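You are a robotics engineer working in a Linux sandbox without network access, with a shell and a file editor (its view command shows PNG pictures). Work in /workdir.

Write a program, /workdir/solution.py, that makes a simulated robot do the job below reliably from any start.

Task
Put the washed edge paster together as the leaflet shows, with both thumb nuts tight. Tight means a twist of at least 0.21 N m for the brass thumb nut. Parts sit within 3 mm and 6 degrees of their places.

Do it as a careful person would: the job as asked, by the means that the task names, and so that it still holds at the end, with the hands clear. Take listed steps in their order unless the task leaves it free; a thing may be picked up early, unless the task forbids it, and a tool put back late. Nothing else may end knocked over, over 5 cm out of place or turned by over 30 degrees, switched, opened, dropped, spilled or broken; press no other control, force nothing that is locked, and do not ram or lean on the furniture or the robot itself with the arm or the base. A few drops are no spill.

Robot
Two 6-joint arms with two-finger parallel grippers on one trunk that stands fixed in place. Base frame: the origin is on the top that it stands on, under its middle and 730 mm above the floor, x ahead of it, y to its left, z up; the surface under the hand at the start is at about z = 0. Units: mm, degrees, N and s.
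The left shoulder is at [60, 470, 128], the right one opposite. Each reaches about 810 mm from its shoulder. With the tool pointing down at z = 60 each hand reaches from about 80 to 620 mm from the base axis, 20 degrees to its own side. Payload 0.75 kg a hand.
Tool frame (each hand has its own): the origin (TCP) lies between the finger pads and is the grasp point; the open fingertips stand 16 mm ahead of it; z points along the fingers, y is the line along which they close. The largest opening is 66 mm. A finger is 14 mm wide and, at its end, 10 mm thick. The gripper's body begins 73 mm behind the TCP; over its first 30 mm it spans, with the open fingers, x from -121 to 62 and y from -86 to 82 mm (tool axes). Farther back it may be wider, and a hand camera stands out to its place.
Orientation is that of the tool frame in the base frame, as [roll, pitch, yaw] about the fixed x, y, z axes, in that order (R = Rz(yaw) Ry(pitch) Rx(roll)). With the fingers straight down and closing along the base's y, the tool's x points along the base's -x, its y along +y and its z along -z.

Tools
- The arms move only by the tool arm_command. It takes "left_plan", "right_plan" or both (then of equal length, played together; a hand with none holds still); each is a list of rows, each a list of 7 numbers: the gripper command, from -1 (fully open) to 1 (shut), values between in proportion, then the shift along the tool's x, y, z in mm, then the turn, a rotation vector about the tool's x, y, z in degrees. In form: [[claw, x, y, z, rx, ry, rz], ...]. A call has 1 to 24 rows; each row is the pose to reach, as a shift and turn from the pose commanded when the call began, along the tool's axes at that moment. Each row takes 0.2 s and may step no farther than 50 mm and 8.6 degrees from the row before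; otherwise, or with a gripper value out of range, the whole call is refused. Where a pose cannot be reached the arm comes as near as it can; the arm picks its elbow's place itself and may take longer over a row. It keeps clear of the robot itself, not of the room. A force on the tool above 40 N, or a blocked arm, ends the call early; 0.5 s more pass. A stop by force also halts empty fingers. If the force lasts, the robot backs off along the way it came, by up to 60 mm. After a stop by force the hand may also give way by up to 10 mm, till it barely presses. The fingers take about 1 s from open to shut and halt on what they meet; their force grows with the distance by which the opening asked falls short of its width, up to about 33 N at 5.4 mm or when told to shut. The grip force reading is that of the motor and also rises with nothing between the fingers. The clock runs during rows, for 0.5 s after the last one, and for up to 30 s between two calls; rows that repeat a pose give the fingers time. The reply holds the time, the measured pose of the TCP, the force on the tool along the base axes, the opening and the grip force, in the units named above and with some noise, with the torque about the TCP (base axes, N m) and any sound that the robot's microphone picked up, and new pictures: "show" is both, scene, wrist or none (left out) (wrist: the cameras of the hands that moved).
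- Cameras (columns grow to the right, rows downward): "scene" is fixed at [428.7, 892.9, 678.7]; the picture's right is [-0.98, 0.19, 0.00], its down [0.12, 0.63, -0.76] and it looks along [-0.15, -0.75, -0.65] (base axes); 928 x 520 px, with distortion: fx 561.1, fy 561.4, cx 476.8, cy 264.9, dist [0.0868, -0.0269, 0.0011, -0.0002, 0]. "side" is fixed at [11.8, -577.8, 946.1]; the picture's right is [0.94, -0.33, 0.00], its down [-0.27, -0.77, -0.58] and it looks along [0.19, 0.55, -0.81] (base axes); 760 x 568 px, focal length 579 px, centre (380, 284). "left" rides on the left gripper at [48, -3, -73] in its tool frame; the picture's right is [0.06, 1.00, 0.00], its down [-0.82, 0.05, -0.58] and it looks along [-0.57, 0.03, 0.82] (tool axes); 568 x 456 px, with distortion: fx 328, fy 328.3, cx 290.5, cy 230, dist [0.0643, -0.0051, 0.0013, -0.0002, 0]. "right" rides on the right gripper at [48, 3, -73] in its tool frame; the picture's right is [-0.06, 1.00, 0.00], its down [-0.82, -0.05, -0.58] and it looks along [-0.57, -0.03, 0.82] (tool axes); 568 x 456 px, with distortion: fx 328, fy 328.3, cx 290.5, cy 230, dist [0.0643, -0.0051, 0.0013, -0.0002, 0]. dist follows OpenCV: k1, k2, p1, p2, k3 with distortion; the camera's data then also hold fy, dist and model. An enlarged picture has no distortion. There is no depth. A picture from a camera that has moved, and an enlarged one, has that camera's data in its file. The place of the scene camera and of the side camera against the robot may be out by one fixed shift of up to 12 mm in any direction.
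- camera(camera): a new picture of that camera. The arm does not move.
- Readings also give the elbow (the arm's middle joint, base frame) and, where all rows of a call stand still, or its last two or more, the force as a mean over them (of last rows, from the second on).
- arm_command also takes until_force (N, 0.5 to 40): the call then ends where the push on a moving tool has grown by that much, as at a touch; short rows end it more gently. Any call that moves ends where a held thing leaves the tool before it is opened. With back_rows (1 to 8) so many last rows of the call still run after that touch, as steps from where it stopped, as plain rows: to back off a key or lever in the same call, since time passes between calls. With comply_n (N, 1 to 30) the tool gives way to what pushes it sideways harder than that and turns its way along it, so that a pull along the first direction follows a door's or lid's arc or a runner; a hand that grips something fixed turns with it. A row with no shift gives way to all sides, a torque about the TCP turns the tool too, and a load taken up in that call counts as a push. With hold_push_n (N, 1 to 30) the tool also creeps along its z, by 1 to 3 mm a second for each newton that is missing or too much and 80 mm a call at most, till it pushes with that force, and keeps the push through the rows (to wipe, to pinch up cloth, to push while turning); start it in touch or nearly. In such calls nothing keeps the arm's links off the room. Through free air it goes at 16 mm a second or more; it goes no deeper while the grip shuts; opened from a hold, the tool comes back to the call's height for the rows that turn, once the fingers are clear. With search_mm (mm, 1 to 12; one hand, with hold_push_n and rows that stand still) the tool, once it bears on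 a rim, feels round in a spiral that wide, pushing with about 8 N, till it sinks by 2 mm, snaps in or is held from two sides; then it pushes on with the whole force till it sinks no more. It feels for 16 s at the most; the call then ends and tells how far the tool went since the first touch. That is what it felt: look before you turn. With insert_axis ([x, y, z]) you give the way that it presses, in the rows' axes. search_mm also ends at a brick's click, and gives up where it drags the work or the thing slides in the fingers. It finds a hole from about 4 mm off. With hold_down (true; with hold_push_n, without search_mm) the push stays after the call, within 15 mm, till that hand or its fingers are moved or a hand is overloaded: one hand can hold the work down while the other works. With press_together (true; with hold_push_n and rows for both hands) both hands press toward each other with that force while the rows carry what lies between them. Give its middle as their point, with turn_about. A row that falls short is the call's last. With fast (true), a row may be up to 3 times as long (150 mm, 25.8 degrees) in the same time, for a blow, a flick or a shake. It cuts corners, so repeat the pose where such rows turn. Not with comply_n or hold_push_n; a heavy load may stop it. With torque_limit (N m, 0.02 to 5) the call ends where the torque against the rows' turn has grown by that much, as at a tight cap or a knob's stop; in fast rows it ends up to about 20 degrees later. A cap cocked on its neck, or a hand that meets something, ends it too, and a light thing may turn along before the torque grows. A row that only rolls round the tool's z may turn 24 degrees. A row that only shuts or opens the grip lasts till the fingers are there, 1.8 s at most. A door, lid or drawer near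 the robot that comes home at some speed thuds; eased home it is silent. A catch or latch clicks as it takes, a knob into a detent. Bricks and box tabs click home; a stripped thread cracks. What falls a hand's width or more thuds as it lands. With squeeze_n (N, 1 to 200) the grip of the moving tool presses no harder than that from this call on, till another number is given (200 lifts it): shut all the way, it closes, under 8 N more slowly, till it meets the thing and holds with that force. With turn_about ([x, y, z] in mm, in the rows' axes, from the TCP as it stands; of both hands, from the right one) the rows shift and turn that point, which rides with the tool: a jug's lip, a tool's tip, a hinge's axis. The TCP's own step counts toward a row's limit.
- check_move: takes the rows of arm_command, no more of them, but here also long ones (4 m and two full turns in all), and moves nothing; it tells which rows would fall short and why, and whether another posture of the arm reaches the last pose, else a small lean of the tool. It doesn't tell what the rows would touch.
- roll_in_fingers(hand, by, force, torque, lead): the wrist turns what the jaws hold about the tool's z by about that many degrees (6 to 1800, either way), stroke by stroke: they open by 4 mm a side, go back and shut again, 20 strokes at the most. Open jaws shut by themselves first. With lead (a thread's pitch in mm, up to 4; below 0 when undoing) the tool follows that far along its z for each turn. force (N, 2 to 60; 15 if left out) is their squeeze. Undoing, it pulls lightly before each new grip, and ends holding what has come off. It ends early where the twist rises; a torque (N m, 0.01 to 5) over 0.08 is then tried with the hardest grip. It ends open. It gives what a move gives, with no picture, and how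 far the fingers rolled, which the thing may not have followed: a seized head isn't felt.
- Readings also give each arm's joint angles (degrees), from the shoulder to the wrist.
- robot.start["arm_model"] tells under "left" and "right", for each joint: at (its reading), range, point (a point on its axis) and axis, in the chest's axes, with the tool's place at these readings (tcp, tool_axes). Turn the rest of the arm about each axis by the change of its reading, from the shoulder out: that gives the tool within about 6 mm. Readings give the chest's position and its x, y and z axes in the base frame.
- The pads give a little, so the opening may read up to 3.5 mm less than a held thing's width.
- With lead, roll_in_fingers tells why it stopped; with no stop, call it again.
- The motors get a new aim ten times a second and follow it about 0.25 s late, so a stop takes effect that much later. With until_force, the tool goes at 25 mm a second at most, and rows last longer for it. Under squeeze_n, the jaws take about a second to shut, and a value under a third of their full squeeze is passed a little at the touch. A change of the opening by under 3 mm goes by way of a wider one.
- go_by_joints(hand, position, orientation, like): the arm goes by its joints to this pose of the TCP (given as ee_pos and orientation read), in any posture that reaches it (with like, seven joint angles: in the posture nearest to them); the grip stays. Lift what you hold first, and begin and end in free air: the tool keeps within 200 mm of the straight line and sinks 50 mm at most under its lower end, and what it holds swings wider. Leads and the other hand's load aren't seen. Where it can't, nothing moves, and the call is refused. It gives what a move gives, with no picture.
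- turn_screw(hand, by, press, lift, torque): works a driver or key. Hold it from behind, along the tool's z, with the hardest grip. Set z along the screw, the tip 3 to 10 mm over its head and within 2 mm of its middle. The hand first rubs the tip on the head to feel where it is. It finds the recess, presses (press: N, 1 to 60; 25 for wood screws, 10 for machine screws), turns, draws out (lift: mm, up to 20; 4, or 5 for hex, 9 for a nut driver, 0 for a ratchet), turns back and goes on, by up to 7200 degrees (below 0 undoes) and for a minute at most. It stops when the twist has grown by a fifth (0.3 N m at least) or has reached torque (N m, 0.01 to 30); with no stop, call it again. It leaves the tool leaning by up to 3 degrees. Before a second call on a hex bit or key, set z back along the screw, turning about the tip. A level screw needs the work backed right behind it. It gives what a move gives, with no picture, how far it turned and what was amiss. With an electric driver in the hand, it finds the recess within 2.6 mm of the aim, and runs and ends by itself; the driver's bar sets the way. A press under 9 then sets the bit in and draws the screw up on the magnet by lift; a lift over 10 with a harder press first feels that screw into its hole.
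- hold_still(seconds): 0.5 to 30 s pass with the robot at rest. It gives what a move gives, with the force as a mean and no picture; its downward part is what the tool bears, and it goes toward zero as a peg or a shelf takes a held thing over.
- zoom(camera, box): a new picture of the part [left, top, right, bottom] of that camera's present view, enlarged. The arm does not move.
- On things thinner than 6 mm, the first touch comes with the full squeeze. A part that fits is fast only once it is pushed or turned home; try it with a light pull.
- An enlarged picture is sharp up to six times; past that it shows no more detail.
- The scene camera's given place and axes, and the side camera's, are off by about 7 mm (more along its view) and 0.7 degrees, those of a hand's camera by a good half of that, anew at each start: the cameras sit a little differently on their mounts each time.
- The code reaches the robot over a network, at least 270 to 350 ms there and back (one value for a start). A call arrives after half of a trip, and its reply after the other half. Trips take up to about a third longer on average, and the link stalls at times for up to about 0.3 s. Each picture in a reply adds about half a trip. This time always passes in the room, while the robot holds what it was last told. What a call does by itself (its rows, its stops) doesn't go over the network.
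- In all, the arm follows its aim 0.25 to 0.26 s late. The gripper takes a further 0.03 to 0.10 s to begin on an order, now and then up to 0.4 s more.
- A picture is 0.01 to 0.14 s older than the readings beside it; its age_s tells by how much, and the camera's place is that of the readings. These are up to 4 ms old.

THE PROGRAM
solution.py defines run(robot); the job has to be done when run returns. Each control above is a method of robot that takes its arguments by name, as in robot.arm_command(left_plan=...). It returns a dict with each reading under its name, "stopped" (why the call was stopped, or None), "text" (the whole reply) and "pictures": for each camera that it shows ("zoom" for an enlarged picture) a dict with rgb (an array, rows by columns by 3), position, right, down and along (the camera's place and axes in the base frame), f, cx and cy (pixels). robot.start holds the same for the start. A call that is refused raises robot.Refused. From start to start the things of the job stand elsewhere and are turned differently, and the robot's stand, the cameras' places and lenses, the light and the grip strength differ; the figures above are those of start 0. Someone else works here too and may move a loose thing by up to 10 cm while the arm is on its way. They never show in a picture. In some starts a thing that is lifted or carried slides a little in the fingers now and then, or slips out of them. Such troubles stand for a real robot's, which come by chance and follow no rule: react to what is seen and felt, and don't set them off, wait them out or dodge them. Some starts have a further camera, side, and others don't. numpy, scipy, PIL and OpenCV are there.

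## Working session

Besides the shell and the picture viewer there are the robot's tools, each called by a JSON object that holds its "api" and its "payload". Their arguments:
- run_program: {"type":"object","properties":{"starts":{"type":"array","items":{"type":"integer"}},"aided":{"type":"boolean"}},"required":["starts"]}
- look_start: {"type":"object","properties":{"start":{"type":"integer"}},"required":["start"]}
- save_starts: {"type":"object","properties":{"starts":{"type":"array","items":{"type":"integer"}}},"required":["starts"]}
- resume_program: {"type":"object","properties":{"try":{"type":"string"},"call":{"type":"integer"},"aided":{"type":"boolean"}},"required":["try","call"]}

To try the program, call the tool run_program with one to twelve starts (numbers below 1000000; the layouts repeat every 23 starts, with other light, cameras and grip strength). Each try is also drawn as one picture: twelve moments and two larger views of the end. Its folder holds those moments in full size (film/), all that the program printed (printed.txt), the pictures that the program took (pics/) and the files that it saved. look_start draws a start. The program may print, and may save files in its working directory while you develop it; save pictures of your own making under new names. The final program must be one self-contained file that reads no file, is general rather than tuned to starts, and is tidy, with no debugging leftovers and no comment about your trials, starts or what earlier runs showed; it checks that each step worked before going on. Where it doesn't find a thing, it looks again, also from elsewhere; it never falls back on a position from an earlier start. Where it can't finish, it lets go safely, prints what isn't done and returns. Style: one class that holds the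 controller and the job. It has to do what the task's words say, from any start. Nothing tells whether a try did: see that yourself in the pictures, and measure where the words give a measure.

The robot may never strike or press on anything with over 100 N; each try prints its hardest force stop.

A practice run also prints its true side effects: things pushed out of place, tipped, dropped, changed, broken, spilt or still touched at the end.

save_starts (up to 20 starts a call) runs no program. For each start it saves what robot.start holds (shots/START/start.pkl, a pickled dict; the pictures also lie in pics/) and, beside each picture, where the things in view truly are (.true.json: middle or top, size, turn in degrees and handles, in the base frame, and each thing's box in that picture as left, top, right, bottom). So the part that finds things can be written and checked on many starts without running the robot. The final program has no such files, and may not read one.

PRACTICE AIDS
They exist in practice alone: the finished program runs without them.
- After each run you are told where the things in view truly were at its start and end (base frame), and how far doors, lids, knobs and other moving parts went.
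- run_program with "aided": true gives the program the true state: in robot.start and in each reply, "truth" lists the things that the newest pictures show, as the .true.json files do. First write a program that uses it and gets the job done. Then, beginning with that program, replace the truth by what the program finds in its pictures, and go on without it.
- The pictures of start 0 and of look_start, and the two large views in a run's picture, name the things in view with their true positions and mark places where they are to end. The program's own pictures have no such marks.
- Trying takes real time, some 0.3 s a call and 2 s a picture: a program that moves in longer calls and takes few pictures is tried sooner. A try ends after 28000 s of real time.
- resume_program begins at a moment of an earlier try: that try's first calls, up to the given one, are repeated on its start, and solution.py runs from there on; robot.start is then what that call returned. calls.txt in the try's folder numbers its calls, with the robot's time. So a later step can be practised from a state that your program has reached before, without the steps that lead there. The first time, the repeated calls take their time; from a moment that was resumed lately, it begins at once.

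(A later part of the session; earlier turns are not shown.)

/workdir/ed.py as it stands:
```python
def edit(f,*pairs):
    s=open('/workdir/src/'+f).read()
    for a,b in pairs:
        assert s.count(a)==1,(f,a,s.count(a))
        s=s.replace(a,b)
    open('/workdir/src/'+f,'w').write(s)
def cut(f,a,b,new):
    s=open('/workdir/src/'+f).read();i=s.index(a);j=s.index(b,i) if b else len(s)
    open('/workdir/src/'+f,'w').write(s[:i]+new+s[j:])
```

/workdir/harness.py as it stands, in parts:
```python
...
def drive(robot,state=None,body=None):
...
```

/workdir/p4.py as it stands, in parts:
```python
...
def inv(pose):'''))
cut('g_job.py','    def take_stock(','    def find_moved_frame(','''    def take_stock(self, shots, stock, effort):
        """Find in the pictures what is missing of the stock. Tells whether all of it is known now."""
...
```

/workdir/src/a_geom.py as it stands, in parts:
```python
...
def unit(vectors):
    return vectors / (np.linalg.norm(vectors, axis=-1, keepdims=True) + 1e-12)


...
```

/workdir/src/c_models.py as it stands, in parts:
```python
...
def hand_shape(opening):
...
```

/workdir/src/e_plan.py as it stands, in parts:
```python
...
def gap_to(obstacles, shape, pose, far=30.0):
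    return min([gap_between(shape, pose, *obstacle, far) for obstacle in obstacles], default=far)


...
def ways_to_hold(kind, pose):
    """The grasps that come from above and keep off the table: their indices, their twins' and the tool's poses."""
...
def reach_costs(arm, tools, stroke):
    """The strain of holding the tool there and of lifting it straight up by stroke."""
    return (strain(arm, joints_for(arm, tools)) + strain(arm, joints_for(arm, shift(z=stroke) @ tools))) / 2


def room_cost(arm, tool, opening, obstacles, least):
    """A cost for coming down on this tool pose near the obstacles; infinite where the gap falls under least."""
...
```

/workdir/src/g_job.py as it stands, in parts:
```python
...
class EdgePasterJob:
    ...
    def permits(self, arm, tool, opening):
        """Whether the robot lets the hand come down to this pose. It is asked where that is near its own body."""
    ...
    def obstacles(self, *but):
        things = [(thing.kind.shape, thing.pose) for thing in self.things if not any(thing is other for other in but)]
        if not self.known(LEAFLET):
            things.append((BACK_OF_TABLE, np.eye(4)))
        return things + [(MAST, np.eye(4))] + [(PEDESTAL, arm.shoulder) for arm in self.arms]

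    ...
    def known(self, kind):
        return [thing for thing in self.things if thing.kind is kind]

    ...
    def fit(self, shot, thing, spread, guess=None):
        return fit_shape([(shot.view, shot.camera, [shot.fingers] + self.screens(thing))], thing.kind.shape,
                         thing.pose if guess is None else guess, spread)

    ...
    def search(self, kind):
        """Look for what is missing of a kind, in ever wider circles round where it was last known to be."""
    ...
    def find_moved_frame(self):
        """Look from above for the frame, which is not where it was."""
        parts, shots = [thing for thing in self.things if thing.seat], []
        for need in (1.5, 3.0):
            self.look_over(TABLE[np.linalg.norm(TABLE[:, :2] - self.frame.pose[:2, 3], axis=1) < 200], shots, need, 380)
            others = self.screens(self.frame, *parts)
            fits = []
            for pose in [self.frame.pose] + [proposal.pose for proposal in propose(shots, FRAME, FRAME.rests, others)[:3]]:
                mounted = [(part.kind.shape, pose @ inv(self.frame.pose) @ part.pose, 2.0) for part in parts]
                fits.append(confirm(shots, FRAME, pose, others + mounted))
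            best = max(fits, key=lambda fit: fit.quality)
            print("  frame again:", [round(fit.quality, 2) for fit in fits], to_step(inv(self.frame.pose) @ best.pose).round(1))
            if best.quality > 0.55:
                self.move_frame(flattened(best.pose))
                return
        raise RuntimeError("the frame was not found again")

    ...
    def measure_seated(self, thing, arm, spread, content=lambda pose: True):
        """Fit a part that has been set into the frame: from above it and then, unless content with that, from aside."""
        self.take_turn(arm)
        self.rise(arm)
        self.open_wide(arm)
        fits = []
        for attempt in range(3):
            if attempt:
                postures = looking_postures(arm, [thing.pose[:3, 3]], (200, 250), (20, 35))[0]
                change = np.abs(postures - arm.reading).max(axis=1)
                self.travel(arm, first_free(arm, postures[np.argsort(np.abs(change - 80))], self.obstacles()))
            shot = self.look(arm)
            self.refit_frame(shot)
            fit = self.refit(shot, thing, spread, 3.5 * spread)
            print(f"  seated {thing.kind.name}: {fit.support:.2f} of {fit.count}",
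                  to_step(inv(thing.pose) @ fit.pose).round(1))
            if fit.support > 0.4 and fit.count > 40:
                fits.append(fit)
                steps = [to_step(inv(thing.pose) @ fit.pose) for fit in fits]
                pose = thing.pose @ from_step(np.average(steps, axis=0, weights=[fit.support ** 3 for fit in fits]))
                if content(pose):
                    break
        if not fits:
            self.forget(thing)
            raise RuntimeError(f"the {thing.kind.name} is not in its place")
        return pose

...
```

```bash
cd /workdir && python3 - <<'E'
from ed import *
edit('g_job.py',('''        fits = []
        for attempt in range(3):
            if attempt:
''','''        fits, pose, plainest = [], thing.pose, 0.0
        for attempt in range(5):
            if attempt:
'''),
('''            if fit.support > 0.4 and fit.count > 40:
''','''            plainest = max(plainest, fit.support)
            if fit.support > 0.42 and fit.count > 30:
'''),
('''                if content(pose):
                    break
        if not fits:
''','''                if content(pose) or len(fits) == 3:
                    break
        if plainest < (0.42 if thing.kind.colour in GREYS else 0.28):
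'''))
E
cat > solution.py <<'E'
exec(open('/workdir/harness.py').read())
def body(job):
    job.search(NUT);th=[t for t in job.known(NUT) if not t.seat][0];arm=job.arms[1]
    real=job.robot.r.check_move
    def spy(**k):
        r=real(**k);print('   ',r['text'][:230]);return r
    class R:
        def __getattr__(s,n): return spy if n=='check_move' else getattr(rob,n)
    rob=job.robot.r;job.robot.r=R()
    ways=ways_to_hold(NUT,th.pose);b=reach_costs(arm,ways.tools,10.0)+ways.costs;n=0
    out=unit((th.pose-arm.shoulder)[:3,3]*(1,1,0))
    for k in np.argsort(b):
        t=ways.tools[k]
        if abs(t[:3,1]@out)>0.3 or not np.isfinite(b[k]): continue
        rc=room_cost(arm,t,41,job.obstacles(th),2.0)
        print(ways.grasps[k],'z.out',round(t[:3,2]@out,2),'x.out',round(t[:3,0]@out,2),'y.out',round(t[:3,1]@out,2),'b',round(b[k],1),'room',rc,'gap',round(gap_to(job.obstacles(th),hand_shape(41),t),1))
        if np.isfinite(rc): print('  ->',job.permits(arm,t,41))
        n+=1
        if n>70: break
def run(robot): drive(robot,state='/workdir/runs/045_start129/f/state550.pkl',body=body)
E
```

```text
(no output)
```

{"api": "resume_program", "payload": {"try": "045_start129", "call": 550, "aided": true}}

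```text
start 129: the program ran to its end; ended at 1032 s after 34 calls; force stops 0; side effects: none; picture: runs/049_start129/film.png
truly, at the start (base frame, mm): edge paster frame middle [400.0, -23.0, 59.0], turned 103.0 degrees; white paste trough middle [232.0, 171.0, 13.0], turned -117.0 degrees; brass bearing middle [446.0, 214.0, 12.0], turned 132.0 degrees; blue bearing middle [319.0, 424.0, 17.0], turned 5.0 degrees; keeper plate middle [241.0, -92.0, 6.0], turned -91.0 degrees; brass bearing middle [73.0, 185.0, 12.0], turned 58.0 degrees; blue bearing middle [127.0, 20.0, 17.0], turned -71.0 degrees; keeper plate middle [276.0, -316.0, 6.0], turned -12.0 degrees; steel paste roller middle [399.0, -267.0, 34.0], turned -101.0 degrees; grey rubber roller middle [247.0, -291.0, 15.0], turned 71.0 degrees; red paste wiper middle [122.0, -47.0, 38.0], turned 164.0 degrees; yellow feed table middle [408.0, 347.0, 39.0], turned -24.0 degrees; brass thumb nut middle [236.0, -147.0, 9.0], turned -133.0 degrees; brass thumb nut middle [222.0, -465.0, 9.0], turned 140.0 degrees; roller cradle middle [435.0, -264.0, 18.0], turned -101.0 degrees; leaflet middle [624.0, -50.0, 133.0], turned -90.0 degrees
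truly, at the end (base frame, mm): edge paster frame middle [400.0, -23.0, 59.0], turned 103.0 degrees; white paste trough middle [392.0, -26.0, 27.0], turned 103.0 degrees; brass bearing middle [374.0, 50.0, 46.0], turned 103.0 degrees; blue bearing middle [374.0, 51.0, 75.0], turned 103.0 degrees; keeper plate middle [375.0, 50.0, 99.0], turned -77.0 degrees; brass bearing middle [410.0, -102.0, 46.0], turned 103.0 degrees; blue bearing middle [410.0, -101.0, 75.0], turned -77.0 degrees; keeper plate middle [410.0, -100.0, 99.0], turned -77.0 degrees; steel paste roller middle [390.0, -15.0, 52.0], turned 103.0 degrees; grey rubber roller middle [392.0, -24.0, 86.0], turned 103.0 degrees; red paste wiper middle [122.0, -47.0, 38.0], turned 164.0 degrees; yellow feed table middle [408.0, 347.0, 39.0], turned -24.0 degrees; brass thumb nut middle [387.0, -106.0, 113.0], turned 21.0 degrees; brass thumb nut middle [160.0, -521.0, 9.0], turned 150.0 degrees; letter a block middle [323.0, 536.0, 14.0], turned -90.0 degrees; letter e block middle [255.0, 536.0, 14.0], turned -96.0 degrees
132 z.out -0.5 x.out -0.86 y.out 0.1 b 3.3 room 0.2991366304532113 gap 6.8 
real 17 cpu 2 calls 584
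```

```bash
cd /workdir && sed 's/\[[0-9]*\]//g' runs/049_start129/log.txt | cut -c1-190 | sed 's/right hand would fall short//; s/the arm would meet//' | head -110
```

```text
  thumb nut: 0.79@[ 166. -520.   -0.] 0.78@[ 163. -520.   17.] 0.67@[ 156. -520.    6.]
51 z.out -0.34 x.out -0.93 y.out 0.1 b 0.9 room 0.3616656841986017 gap 6.3
    : row 17, 18, 19, 20 (row 17:  the robot's body; short by 23.0 mm and 0.0 degrees; no clear posture reaches the last pose from here)
  -> False
58 z.out -0.34 x.out -0.93 y.out 0.1 b 0.9 room 0.361665684198582 gap 6.3
    : row 17, 18, 19, 20 (row 17:  the robot's body; short by 23.0 mm and 0.0 degrees; no clear posture reaches the last pose from here)
  -> False
56 z.out -0.18 x.out -0.98 y.out 0.1 b 0.9 room 0.3386558904923077 gap 6.5
    : row 17, 18, 19, 20 (row 17:  the robot's body; short by 22.0 mm and 0.0 degrees; no clear posture reaches the last pose from here)
  -> False
53 z.out -0.18 x.out -0.98 y.out 0.1 b 0.9 room 0.33865589049232336 gap 6.5
    : row 17, 18, 19, 20 (row 17:  the robot's body; short by 22.0 mm and 0.0 degrees; no clear posture reaches the last pose from here)
  -> False
51 z.out -0.34 x.out -0.93 y.out -0.16 b 0.9 room 1.2633996454441974 gap 2.5
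    : row 17, 18, 19, 20 (row 17:  the robot's body; short by 20.0 mm and 0.0 degrees; no clear posture reaches the last pose from here; it does 
  -> False
58 z.out -0.34 x.out -0.93 y.out -0.16 b 0.9 room 1.2633996454442675 gap 2.5
    : row 17, 18, 19, 20 (row 17:  the robot's body; short by 20.0 mm and 0.0 degrees; no clear posture reaches the last pose from here; it does 
  -> False
56 z.out -0.17 x.out -0.97 y.out -0.16 b 0.9 room 1.17199601193779 gap 2.7
    : row 17, 18, 19, 20 (row 17:  the robot's body; short by 20.0 mm and 0.0 degrees; no clear posture reaches the last pose from here; it does 
  -> False
53 z.out -0.17 x.out -0.97 y.out -0.16 b 0.9 room 1.1719960119378734 gap 2.7
    : row 17, 18, 19, 20 (row 17:  the robot's body; short by 20.0 mm and 0.0 degrees; no clear posture reaches the last pose from here; it does 
  -> False
60 z.out -0.5 x.out -0.86 y.out 0.1 b 1.3 room 0.4534133423321898 gap 5.6
    : row 17, 18, 19, 20 (row 17:  the robot's body; short by 23.0 mm and 0.0 degrees; no clear posture reaches the last pose from here; it does 
  -> False
49 z.out -0.5 x.out -0.86 y.out 0.1 b 1.3 room 0.4534133423321758 gap 5.6
    : row 17, 18, 19, 20 (row 17:  the robot's body; short by 23.0 mm and 0.0 degrees; no clear posture reaches the last pose from here; it does 
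  -> False
60 z.out -0.5 x.out -0.85 y.out -0.16 b 1.3 room 1.2809283717992876 gap 2.5
    : row 17, 18, 19, 20 (row 17:  the robot's body; short by 19.0 mm and 0.0 degrees; another posture of the arm reaches the last pose)
  -> False
49 z.out -0.5 x.out -0.85 y.out -0.16 b 1.3 room 1.280928371799321 gap 2.5
    : row 17, 18, 19, 20 (row 17:  the robot's body; short by 19.0 mm and 0.0 degrees; another posture of the arm reaches the last pose)
  -> False
55 z.out -0.0 x.out -0.99 y.out -0.16 b 1.5 room inf gap -5.9
54 z.out -0.0 x.out -0.99 y.out -0.16 b 1.5 room inf gap -5.9
55 z.out -0.0 x.out -1.0 y.out 0.1 b 1.5 room inf gap -6.4
54 z.out -0.0 x.out -1.0 y.out 0.1 b 1.5 room inf gap -6.4
62 z.out -0.64 x.out -0.75 y.out -0.16 b 2.0 room 1.001528922970567 gap 3.2
    : row 17, 18, 19, 20 (row 17:  the robot's body; short by 19.0 mm and 0.0 degrees; another posture of the arm reaches the last pose)
  -> False
47 z.out -0.64 x.out -0.75 y.out -0.16 b 2.0 room 1.0015289229705624 gap 3.2
    : row 17, 18, 19, 20 (row 17:  the robot's body; short by 19.0 mm and 0.0 degrees; another posture of the arm reaches the last pose)
  -> False
62 z.out -0.64 x.out -0.76 y.out 0.1 b 2.0 room 0.34408131934919994 gap 6.4
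    : row 17, 18, 19, 20 (row 17:  the robot's body; short by 22.0 mm and 0.0 degrees; another posture of the arm reaches the last pose)
  -> False
47 z.out -0.64 x.out -0.76 y.out 0.1 b 2.0 room 0.3440813193492064 gap 6.4
    : row 17, 18, 19, 20 (row 17:  the robot's body; short by 22.0 mm and 0.0 degrees; another posture of the arm reaches the last pose)
  -> False
128 z.out -0.17 x.out -0.97 y.out -0.16 b 2.5 room 1.158549104128258 gap 2.8
    : row 17, 18, 19, 20 (row 17:  the robot's body; short by 23.0 mm and 0.0 degrees; no clear posture reaches the last pose from here; it does 
  -> False
125 z.out -0.17 x.out -0.97 y.out -0.16 b 2.5 room 1.1585491041283225 gap 2.8
    : row 17, 18, 19, 20 (row 17:  the robot's body; short by 23.0 mm and 0.0 degrees; no clear posture reaches the last pose from here; it does 
  -> False
128 z.out -0.18 x.out -0.98 y.out 0.1 b 2.5 room 0.33477031879050667 gap 6.5
    : row 16, 17, 18, 19, 20 (row 16:  the robot's body; short by 4.0 mm and 0.0 degrees; no clear posture reaches the last pose from here)
  -> False
125 z.out -0.18 x.out -0.98 y.out 0.1 b 2.5 room 0.33477031879052876 gap 6.5
    : row 16, 17, 18, 19, 20 (row 16:  the robot's body; short by 4.0 mm and 0.0 degrees; no clear posture reaches the last pose from here)
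  -> False
123 z.out -0.34 x.out -0.93 y.out -0.16 b 2.6 room 1.019141577829863 gap 3.2
    : row 17, 18, 19, 20 (row 17:  the robot's body; short by 22.0 mm and 0.0 degrees; no clear posture reaches the last pose from here; it does 
  -> False
130 z.out -0.34 x.out -0.93 y.out -0.16 b 2.6 room 1.0191415778299184 gap 3.2
    : row 17, 18, 19, 20 (row 17:  the robot's body; short by 22.0 mm and 0.0 degrees; no clear posture reaches the last pose from here; it does 
  -> False
123 z.out -0.34 x.out -0.93 y.out 0.1 b 2.6 room 0.29174342209943604 gap 6.9
    : row 16, 17, 18, 19, 20 (row 16:  the robot's body; short by 4.0 mm and 0.0 degrees; no clear posture reaches the last pose from here; it do
  -> False
130 z.out -0.34 x.out -0.93 y.out 0.1 b 2.6 room 0.2917434220994388 gap 6.9
    : row 16, 17, 18, 19, 20 (row 16:  the robot's body; short by 4.0 mm and 0.0 degrees; no clear posture reaches the last pose from here; it do
  -> False
127 z.out -0.0 x.out -0.99 y.out -0.16 b 3.0 room inf gap -6.1
126 z.out -0.0 x.out -0.99 y.out -0.16 b 3.0 room inf gap -6.1
127 z.out -0.0 x.out -1.0 y.out 0.1 b 3.0 room inf gap -6.6
126 z.out -0.0 x.out -1.0 y.out 0.1 b 3.0 room inf gap -6.6
121 z.out -0.5 x.out -0.85 y.out -0.16 b 3.3 room 1.0154606950833864 gap 3.2
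    : row 17, 18, 19, 20 (row 17:  the robot's body; short by 20.0 mm and 0.0 degrees; another posture of the arm reaches the last pose)
  -> False
132 z.out -0.5 x.out -0.85 y.out -0.16 b 3.3 room 1.0154606950833474 gap 3.2
    : row 17, 18, 19, 20 (row 17:  the robot's body; short by 20.0 mm and 0.0 degrees; another posture of the arm reaches the last pose)
  -> False
121 z.out -0.5 x.out -0.86 y.out 0.1 b 3.3 room 0.29913663045321914 gap 6.8
    : row 16, 17, 18, 19, 20 (row 16:  the robot's body; short by 4.0 mm and 0.0 degrees; no clear posture reaches the last pose from here; it do
  -> False
132 z.out -0.5 x.out -0.86 y.out 0.1 b 3.3 room 0.2991366304532113 gap 6.8
    : row 16, 17, 18, 19, 20 (row 16:  the robot's body; short by 4.0 mm and 0.0 degrees; no clear posture reaches the last pose from here; it do
  -> False
```

```bash
cd /workdir; wc -l src/*.py; cat src/a_geom.py src/d_arm.py
```

```text
   182 src/a_geom.py
   263 src/b_view.py
   247 src/c_models.py
   170 src/d_arm.py
   418 src/e_plan.py
   287 src/f_find.py
   902 src/g_job.py
  2469 total
import functools
import itertools
from types import SimpleNamespace as Record

import cv2
import numpy as np
from scipy.ndimage import gaussian_filter1d, label, maximum_filter1d
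from scipy.spatial import ConvexHull
from scipy.spatial.transform import Rotation

X, Y, Z = np.eye(3)
DOWN = np.diag([-1.0, 1.0, -1.0, 1.0])


# ---------------------------------------------------------------- poses (4 x 4, mm, degrees)

def shift(x=0.0, y=0.0, z=0.0):
    pose = np.eye(4)
    pose[:3, 3] = x, y, z
    return pose


def turn(axis, degrees):
    pose = np.eye(4)
    pose[:3, :3] = cv2.Rodrigues(np.radians(degrees) * np.asarray(axis, float))[0]
    return pose


def turned_about(point, axis, degrees):
    return shift(*point) @ turn(axis, degrees) @ shift(*-point)


def inv(pose):
    out = np.eye(4)
    out[:3, :3] = pose[:3, :3].T
    out[:3, 3] = -pose[:3, :3].T @ pose[:3, 3]
    return out


def carry(pose, points):
    return points @ pose[:3, :3].T + pose[:3, 3]


def from_step(step):
    """The pose that shifts by step[:3] and turns by the rotation vector step[3:]."""
    pose = turn(step[3:], 1.0)
    pose[:3, 3] = step[:3]
    return pose


def to_step(pose):
    return np.r_[pose[:3, 3], np.degrees(Rotation.from_matrix(pose[:3, :3]).as_rotvec())]


def unit(vectors):
    return vectors / (np.linalg.norm(vectors, axis=-1, keepdims=True) + 1e-12)


def yaw_of(pose):
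    return np.degrees(np.arctan2(pose[1, 0], pose[0, 0]))


def flattened(pose):
    """The nearest pose that stands upright on the table."""
    return shift(*pose[:2, 3]) @ turn(Z, yaw_of(pose))


def wrap(degrees):
    return (degrees + 180.0) % 360.0 - 180.0


# ---------------------------------------------------------------- shapes: unions of convex solids

def solid(corners, colour=None, rounding=0.0):
    """A convex solid. One without a colour is only kept clear of, and never looked for in a picture."""
    return Record(corners=np.array(corners, float), colour=colour, rounding=rounding)


def block(xs, ys, zs, colour=None, rounding=0.0):
    return solid(list(itertools.product(xs, ys, zs)), colour, rounding)


def circle(radius, sides):
    angles = np.arange(sides) * 2 * np.pi / sides
    return radius * np.c_[np.cos(angles), np.sin(angles)]


def peg(x, y, profile, colour=None, sides=16):
    """An upright round solid; profile lists (z, radius)."""
    return solid([(x + a, y + b, z) for z, r in profile for a, b in circle(r, sides)], colour)


def drum(profile, colour, sides=24):
    """A round solid about the x axis; profile lists (x, radius)."""
    return solid([(x, a, b) for x, r in profile for a, b in circle(r, sides)], colour)


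def faces_and_edges(corners):
    hull = ConvexHull(corners)
    _, first, face_of = np.unique(hull.equations.round(5) + 0.0, axis=0, return_index=True, return_inverse=True)
    planes, face_of, edges = hull.equations[first], face_of.ravel(), []
    for i, triangle in enumerate(hull.simplices):
        for k, j in enumerate(hull.neighbors[i]):
            if j > i and planes[face_of[i], :3] @ planes[face_of[j], :3] < 0.99999:
                a, b = np.delete(triangle, k)
                edges.append((corners[a], corners[b], planes[face_of[i], :3], planes[face_of[j], :3]))
    return planes, edges


def depth_inside(shape, points):
    """How deep each point lies in the shape (below 0: about how far outside)."""
    height = shape.planes[:, :3] @ points.T + shape.planes[:, 3:]
    return -np.min([face.max(axis=0) for face in np.split(height, shape.first_plane[1:])], axis=0)


def make_shape(solids, rims=(), spacing=1.0, coarse=5.0):
    """Planes for ray and clearance tests, and points along the edges that a camera can see.

    rims are further outlines on its top or bottom, such as holes, as (corner points, colour)."""
    planes, rows, colours, wire = [], [], [], []

    def add_edge(a, b, normal_a, normal_b, rounding, colour):
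        count = max(1, round(np.linalg.norm(b - a) / spacing))
        for share in (np.arange(count) + 0.5) / count:
            rows.append(np.r_[a + share * (b - a), unit(b - a), normal_a, normal_b, rounding])
            colours.append(colour)

    for part in solids:
        faces, edges = faces_and_edges(part.corners)
        planes.append(faces)
        for edge in edges:
            wire.append(np.linspace(edge[0], edge[1], int(np.linalg.norm(edge[1] - edge[0]) / coarse) + 2))
            if part.colour:
                add_edge(*edge, part.rounding, part.colour)
    for outline, colour in rims:
        facing = Z if outline[0, 2] > 0 else -Z
        for a, b in zip(outline, np.roll(outline, -1, axis=0)):
            add_edge(a, b, facing, facing, -1.0, colour)
    corners = np.vstack([part.corners for part in solids])
    shape = Record(solids=solids, planes=np.vstack(planes), low=corners.min(axis=0), high=corners.max(axis=0),
                   first_plane=np.cumsum([0] + [len(p) for p in planes[:-1]]), corners=corners)
    wire = np.vstack(wire)
    shape.wire = wire[np.unique((wire / 2).round(), axis=0, return_index=True)[1]]
    shape.middle = (shape.low + shape.high) / 2
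    shape.radius = np.linalg.norm(corners - shape.middle, axis=1).max()
    if rows:
        rows = np.array(rows)
        points, normal_a, normal_b, rim = rows[:, :3], rows[:, 6:9], rows[:, 9:12], rows[:, 12] < 0
        overlap = (normal_a * normal_b).sum(axis=1, keepdims=True)
        covered = sum(depth_inside(shape, points + 0.15 * face + 0.3 * unit(overlap * face - other)) > 0
                      for face, other in ((normal_a, normal_b), (normal_b, normal_a)))
        keep = np.flatnonzero(rim | (covered == 0))
        keep = np.random.default_rng(0).permutation(keep)
        shape.edge = Record(point=points[keep], along=rows[keep, 3:6], normal_a=normal_a[keep],
                            normal_b=normal_b[keep], rounding=np.maximum(rows[keep, 12], 0), rim=rim[keep],
                            colour=np.array(colours)[keep])
    return shape


def gap_between(shape_a, pose_a, shape_b, pose_b, far=30.0):
    """About how far apart two shapes are; below 0 where they overlap, and at most far."""
    if np.linalg.norm(carry(pose_a, shape_a.middle) - carry(pose_b, shape_b.middle)) > (
            shape_a.radius + shape_b.radius + far):
        return far
    gap, between = far, inv(pose_b) @ pose_a
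    for shape, points in ((shape_b, carry(between, shape_a.wire)), (shape_a, carry(inv(between), shape_b.wire))):
        points = points[((points > shape.low - gap) & (points < shape.high + gap)).all(axis=1)]
        if len(points):
            gap = min(gap, -depth_inside(shape, points).max())
    return gap


def hidden_by(shape, eye, points, margin=0.0):
    """Whether the shape, grown by margin, lies between the eye and each point (all in the shape's axes)."""
    normals = shape.planes[:, :3].astype(np.float32)
    start = normals @ eye.astype(np.float32) + (shape.planes[:, 3] - margin).astype(np.float32)
    slope = (points - eye).astype(np.float32) @ normals.T
    slope[np.abs(slope) < 1e-6] = 1e-6
    cross = -start / slope
    enter = np.maximum.reduceat(np.where(slope < 0, cross, 0.0), shape.first_plane, axis=1)
    leave = np.minimum.reduceat(np.where(slope > 0, cross, 1.0), shape.first_plane, axis=1)
    return (enter < leave).any(axis=1)


# ---------------------------------------------------------------- the arms

LINKS = (((0, 0, 0), Z), ((0, 0, 0), Y), ((59.55, 0, 300), Y), ((0, 0, 300), Z), ((0, 0, 0), Y), ((0, 0, 0), Z))
HAND_LENGTH = 199.7
JOINT_SIGNS = {"left": (-1, 1, 1, -1, 1, -1), "right": (1, 1, 1, 1, 1, 1)}
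LOWEST = np.array([-150.0, -80.0, 30.0, -110.0, 15.0, -168.0])
HIGHEST = np.array([150.0, 68.5, 168.0, 110.0, 122.0, 168.0])
JOINT_PLAY = np.array([0.05, 0.1, 0.12, 0.05, 0.05, 0.05])
# How far each hidden error may be: the joints' zeros, the shoulder's pose, the hand's pose on the wrist.
ERROR_SIZES = np.array([2.0, 1.0, 1.3, 3.0, 1.6, 2.6, 4, 4, 2, 0.3, 0.3, 0.1, 1.5, 1.5, 1.5, 0.3, 0.3, 0.3])
FRAME_DOUBT = np.diag([15.0, 15.0, 0, 0, 0, 3.0])[:, [0, 1, 5]]


def link_poses(shoulder, joints):
    poses = [shoulder]
    for (offset, axis), angle in zip(LINKS, joints):
        link = turn(axis, angle)
        link[:3, 3] = offset
        poses.append(poses[-1] @ link)
    return poses[1:]


def tool_pose(shoulder, joints):
    return link_poses(shoulder, joints)[-1] @ shift(z=HAND_LENGTH)


def solve_joints(shoulder, tools):
    """The joint angles, elbow up, for any stack of tool poses. Out of reach, the elbow comes out straight."""
    local = inv(shoulder) @ tools
    x, y, z = np.moveaxis(local[..., :3, 3] - HAND_LENGTH * local[..., :3, 2], -1, 0)
    upper, fore, crook = np.hypot(59.55, 300), 300.0, np.arctan2(59.55, 300)
    bend = np.arccos(np.clip((x * x + y * y + z * z - upper ** 2 - fore ** 2) / (2 * upper * fore), -1, 1))
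    waist = np.arctan2(y, x)
    lift = np.arctan2(np.hypot(x, y), z) - np.arctan2(fore * np.sin(bend), upper + fore * np.cos(bend))
    cos, sin = np.cos([waist, lift + bend])[..., None], np.sin([waist, lift + bend])[..., None]
    outward = cos[0] * local[..., 0, :3] + sin[0] * local[..., 1, :3]
    row_x = cos[1] * outward - sin[1] * local[..., 2, :3]
    row_y = cos[0] * local[..., 1, :3] - sin[0] * local[..., 0, :3]
    row_z = sin[1] * outward + cos[1] * local[..., 2, :3]
    return np.degrees(np.stack([waist, lift - crook, bend + crook, np.arctan2(row_y[..., 2], row_x[..., 2]),
                                np.arccos(np.clip(row_z[..., 2], -1, 1)),
                                np.arctan2(row_z[..., 1], -row_z[..., 0])], axis=-1))


def tool_effects(shoulder, joints, point):
    """How a point of the tool shifts (mm) and the tool turns for a degree of each joint (6 x 6, base axes)."""
    poses = link_poses(shoulder, joints)
    axes = np.array([pose[:3, :3] @ axis for pose, (_, axis) in zip(poses, LINKS)])
    arms = carry(poses[-1], point + HAND_LENGTH * Z) - np.array([pose[:3, 3] for pose in poses])
    return np.c_[np.radians(np.cross(axes, arms)), axes].T


def read_joints(reply, hand, shoulder):
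    """The joint readings, which come in tenths of a degree, sharpened by the reading of the tool's place."""
    joints = np.delete(reply[hand + "_joint angles"], 2) * JOINT_SIGNS[hand]
    effects = tool_effects(shoulder, joints, np.zeros(3))[:3]
    miss = reply[hand + "_ee_pos"] - tool_pose(shoulder, joints)[:3, 3]
    return joints + effects.T @ np.linalg.solve(effects @ effects.T + 8 * np.eye(3), miss)


def gravity_sag(joints):
    """By how many degrees the soft joints hang below their aim."""
    upper, fore = np.sin(np.radians([joints[1] + 11, joints[1] + joints[2]]))
    return np.array([0, 0.9 * upper + 0.63 * fore, 0.47 * fore, 0, 0, 0])


def friction_lag(joints):
    """By about how many degrees friction holds the joints back."""
    return 0.48 * np.abs(gravity_sag(joints)) + (0.09, 0.23, 0.21, 0.14, 0.16, 0.15)


def make_arm(hand, start):
    """An arm as its readings have it (drawn_...) and as it truly stands (shoulder, zeros, tip, mount)."""
    chest = shift(*start["chest position"]).round()
    shoulder = chest @ shift(*start["arm_model"][hand]["point"][1])
    joints = read_joints(start, hand, shoulder)
    mount = inv(tool_pose(shoulder, joints)) @ camera_pose(start["pictures"][hand])
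    arm = Record(hand=hand, drawn_shoulder=shoulder, drawn_mount=mount, mount=mount,
                 lens=make_view(start["pictures"][hand]),
                 reading=joints, intent=joints, aim=joints - gravity_sag(joints), leaning=np.zeros(6), adrift=True,
                 claw=-1.0, opening=start[hand + "_opening"], load=None)
    return with_errors(arm, np.zeros(len(ERROR_SIZES)))


def with_errors(arm, errors):
    sizes = errors * ERROR_SIZES
    arm.errors, arm.zeros = errors, sizes[:6]
    arm.shoulder, arm.tip = arm.drawn_shoulder @ from_step(sizes[6:12]), from_step(sizes[12:])
    return arm


def tool_at(arm, joints):
    """Where the tool truly is at these joint readings."""
    return tool_pose(arm.shoulder, joints + arm.zeros) @ arm.tip


def joints_for(arm, tools):
    return solve_joints(arm.shoulder, tools @ inv(arm.tip)) - arm.zeros


def strain(arm, joints):
    """A cost that grows near the joints' limits and is infinite beyond them."""
    room = np.minimum(joints - LOWEST, HIGHEST - joints)
    room[..., 2] = np.minimum(room[..., 2], joints[..., 2] + arm.zeros[2] - LOWEST[2])
    cost = np.exp(-np.maximum(room, 0) / (5, 2, 8, 25, 6, 5)) @ (1, 1, 3, 1, 1, 1)
    return np.where(room.min(axis=-1) < 0, np.inf, cost)


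def lean_into_reach(arm, tool, most=40.0):
    """Joints that bring the TCP there with the hand tipped toward the shoulder as little as may be, or None."""
    joints = joints_for(arm, tool)
    if np.isfinite(strain(arm, joints)):
        return joints
    x, y = unit(tool[:2, 3] - arm.shoulder[:2, 3])
    leans = Rotation.from_rotvec(np.radians(np.arange(0.1, most, 0.1))[:, None] * (y, -x, 0)).as_matrix()
    tools = np.repeat(tool[None], len(leans), axis=0)
    tools[:, :3, :3] = leans @ tool[:3, :3]
    joints = joints_for(arm, tools)
    within = np.flatnonzero(np.isfinite(strain(arm, joints)))
    return joints[within[0]] if len(within) else None


def fine_step(arm, tool, point):
    """Joints that bring a point of the tool to where this pose has it.

    The three heavy joints cannot make a small step well, least of all backward: the others make up for them."""
    goal = lean_into_reach(arm, tool)
    if goal is None:
        return None
    change, effects = goal - arm.reading, tool_effects(arm.shoulder, arm.reading + arm.zeros, point)
    levers, weighted = np.linalg.norm(effects[:3], axis=0), effects * np.c_[[5, 5, 1.3, 2.5, 2.5, 2.5]]
    wanted, free = weighted @ change, np.ones(6, bool)
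    for _ in range(3):
        free[:3] &= (np.abs(change) * levers > np.where(change * arm.leaning < 0, 2.0, 0.6))[:3]
        change = np.zeros(6)
        change[free] = np.linalg.lstsq(weighted[:, free], wanted, rcond=1e-2)[0]
    return arm.reading + change


def frame_in_camera(arm, errors, joints, frame):
    trial = with_errors(Record(**vars(arm)), errors)
    return inv(tool_at(trial, joints) @ trial.mount) @ frame


def error_effects(arms, arm, joints, frame):
    """The step of the frame, as this arm's camera sees it, for each hidden error of the arms and of its own place."""
    back = inv(frame_in_camera(arm, arm.errors, joints, frame))
    own = np.array([to_step(back @ frame_in_camera(arm, arm.errors + nudge, joints, frame)) / 0.01
                    for nudge in 0.01 * np.eye(len(arm.errors))]).T
    return np.hstack([own * (other is arm) for other in arms] + [FRAME_DOUBT])


def fit_errors(arms, sightings, frame):
    """Find the hidden errors that explain all sightings of the frame. Gives its pose, and their covariance."""
    floor = np.diag([0.4, 0.4, 0.5, 0.12, 0.12, 0.12]) ** 2
    for _ in range(3):
        pull = -np.concatenate([arm.errors for arm in arms] + [np.zeros(3)])
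        stiffness = np.eye(len(pull))
        for arm, joints, seen, covariance in sightings:
            effects = error_effects(arms, arm, joints, frame)
            miss = to_step(inv(frame_in_camera(arm, arm.errors, joints, frame)) @ seen)
            weight = np.linalg.inv(covariance + floor)
            stiffness, pull = stiffness + effects.T @ weight @ effects, pull + effects.T @ weight @ miss
        step = np.linalg.solve(stiffness, pull)
        for arm, change in zip(arms, np.split(step[:-3], len(arms))):
            with_errors(arm, arm.errors + change)
        frame = frame @ from_step(FRAME_DOUBT @ step[-3:])
    return frame, np.linalg.inv(stiffness)
```

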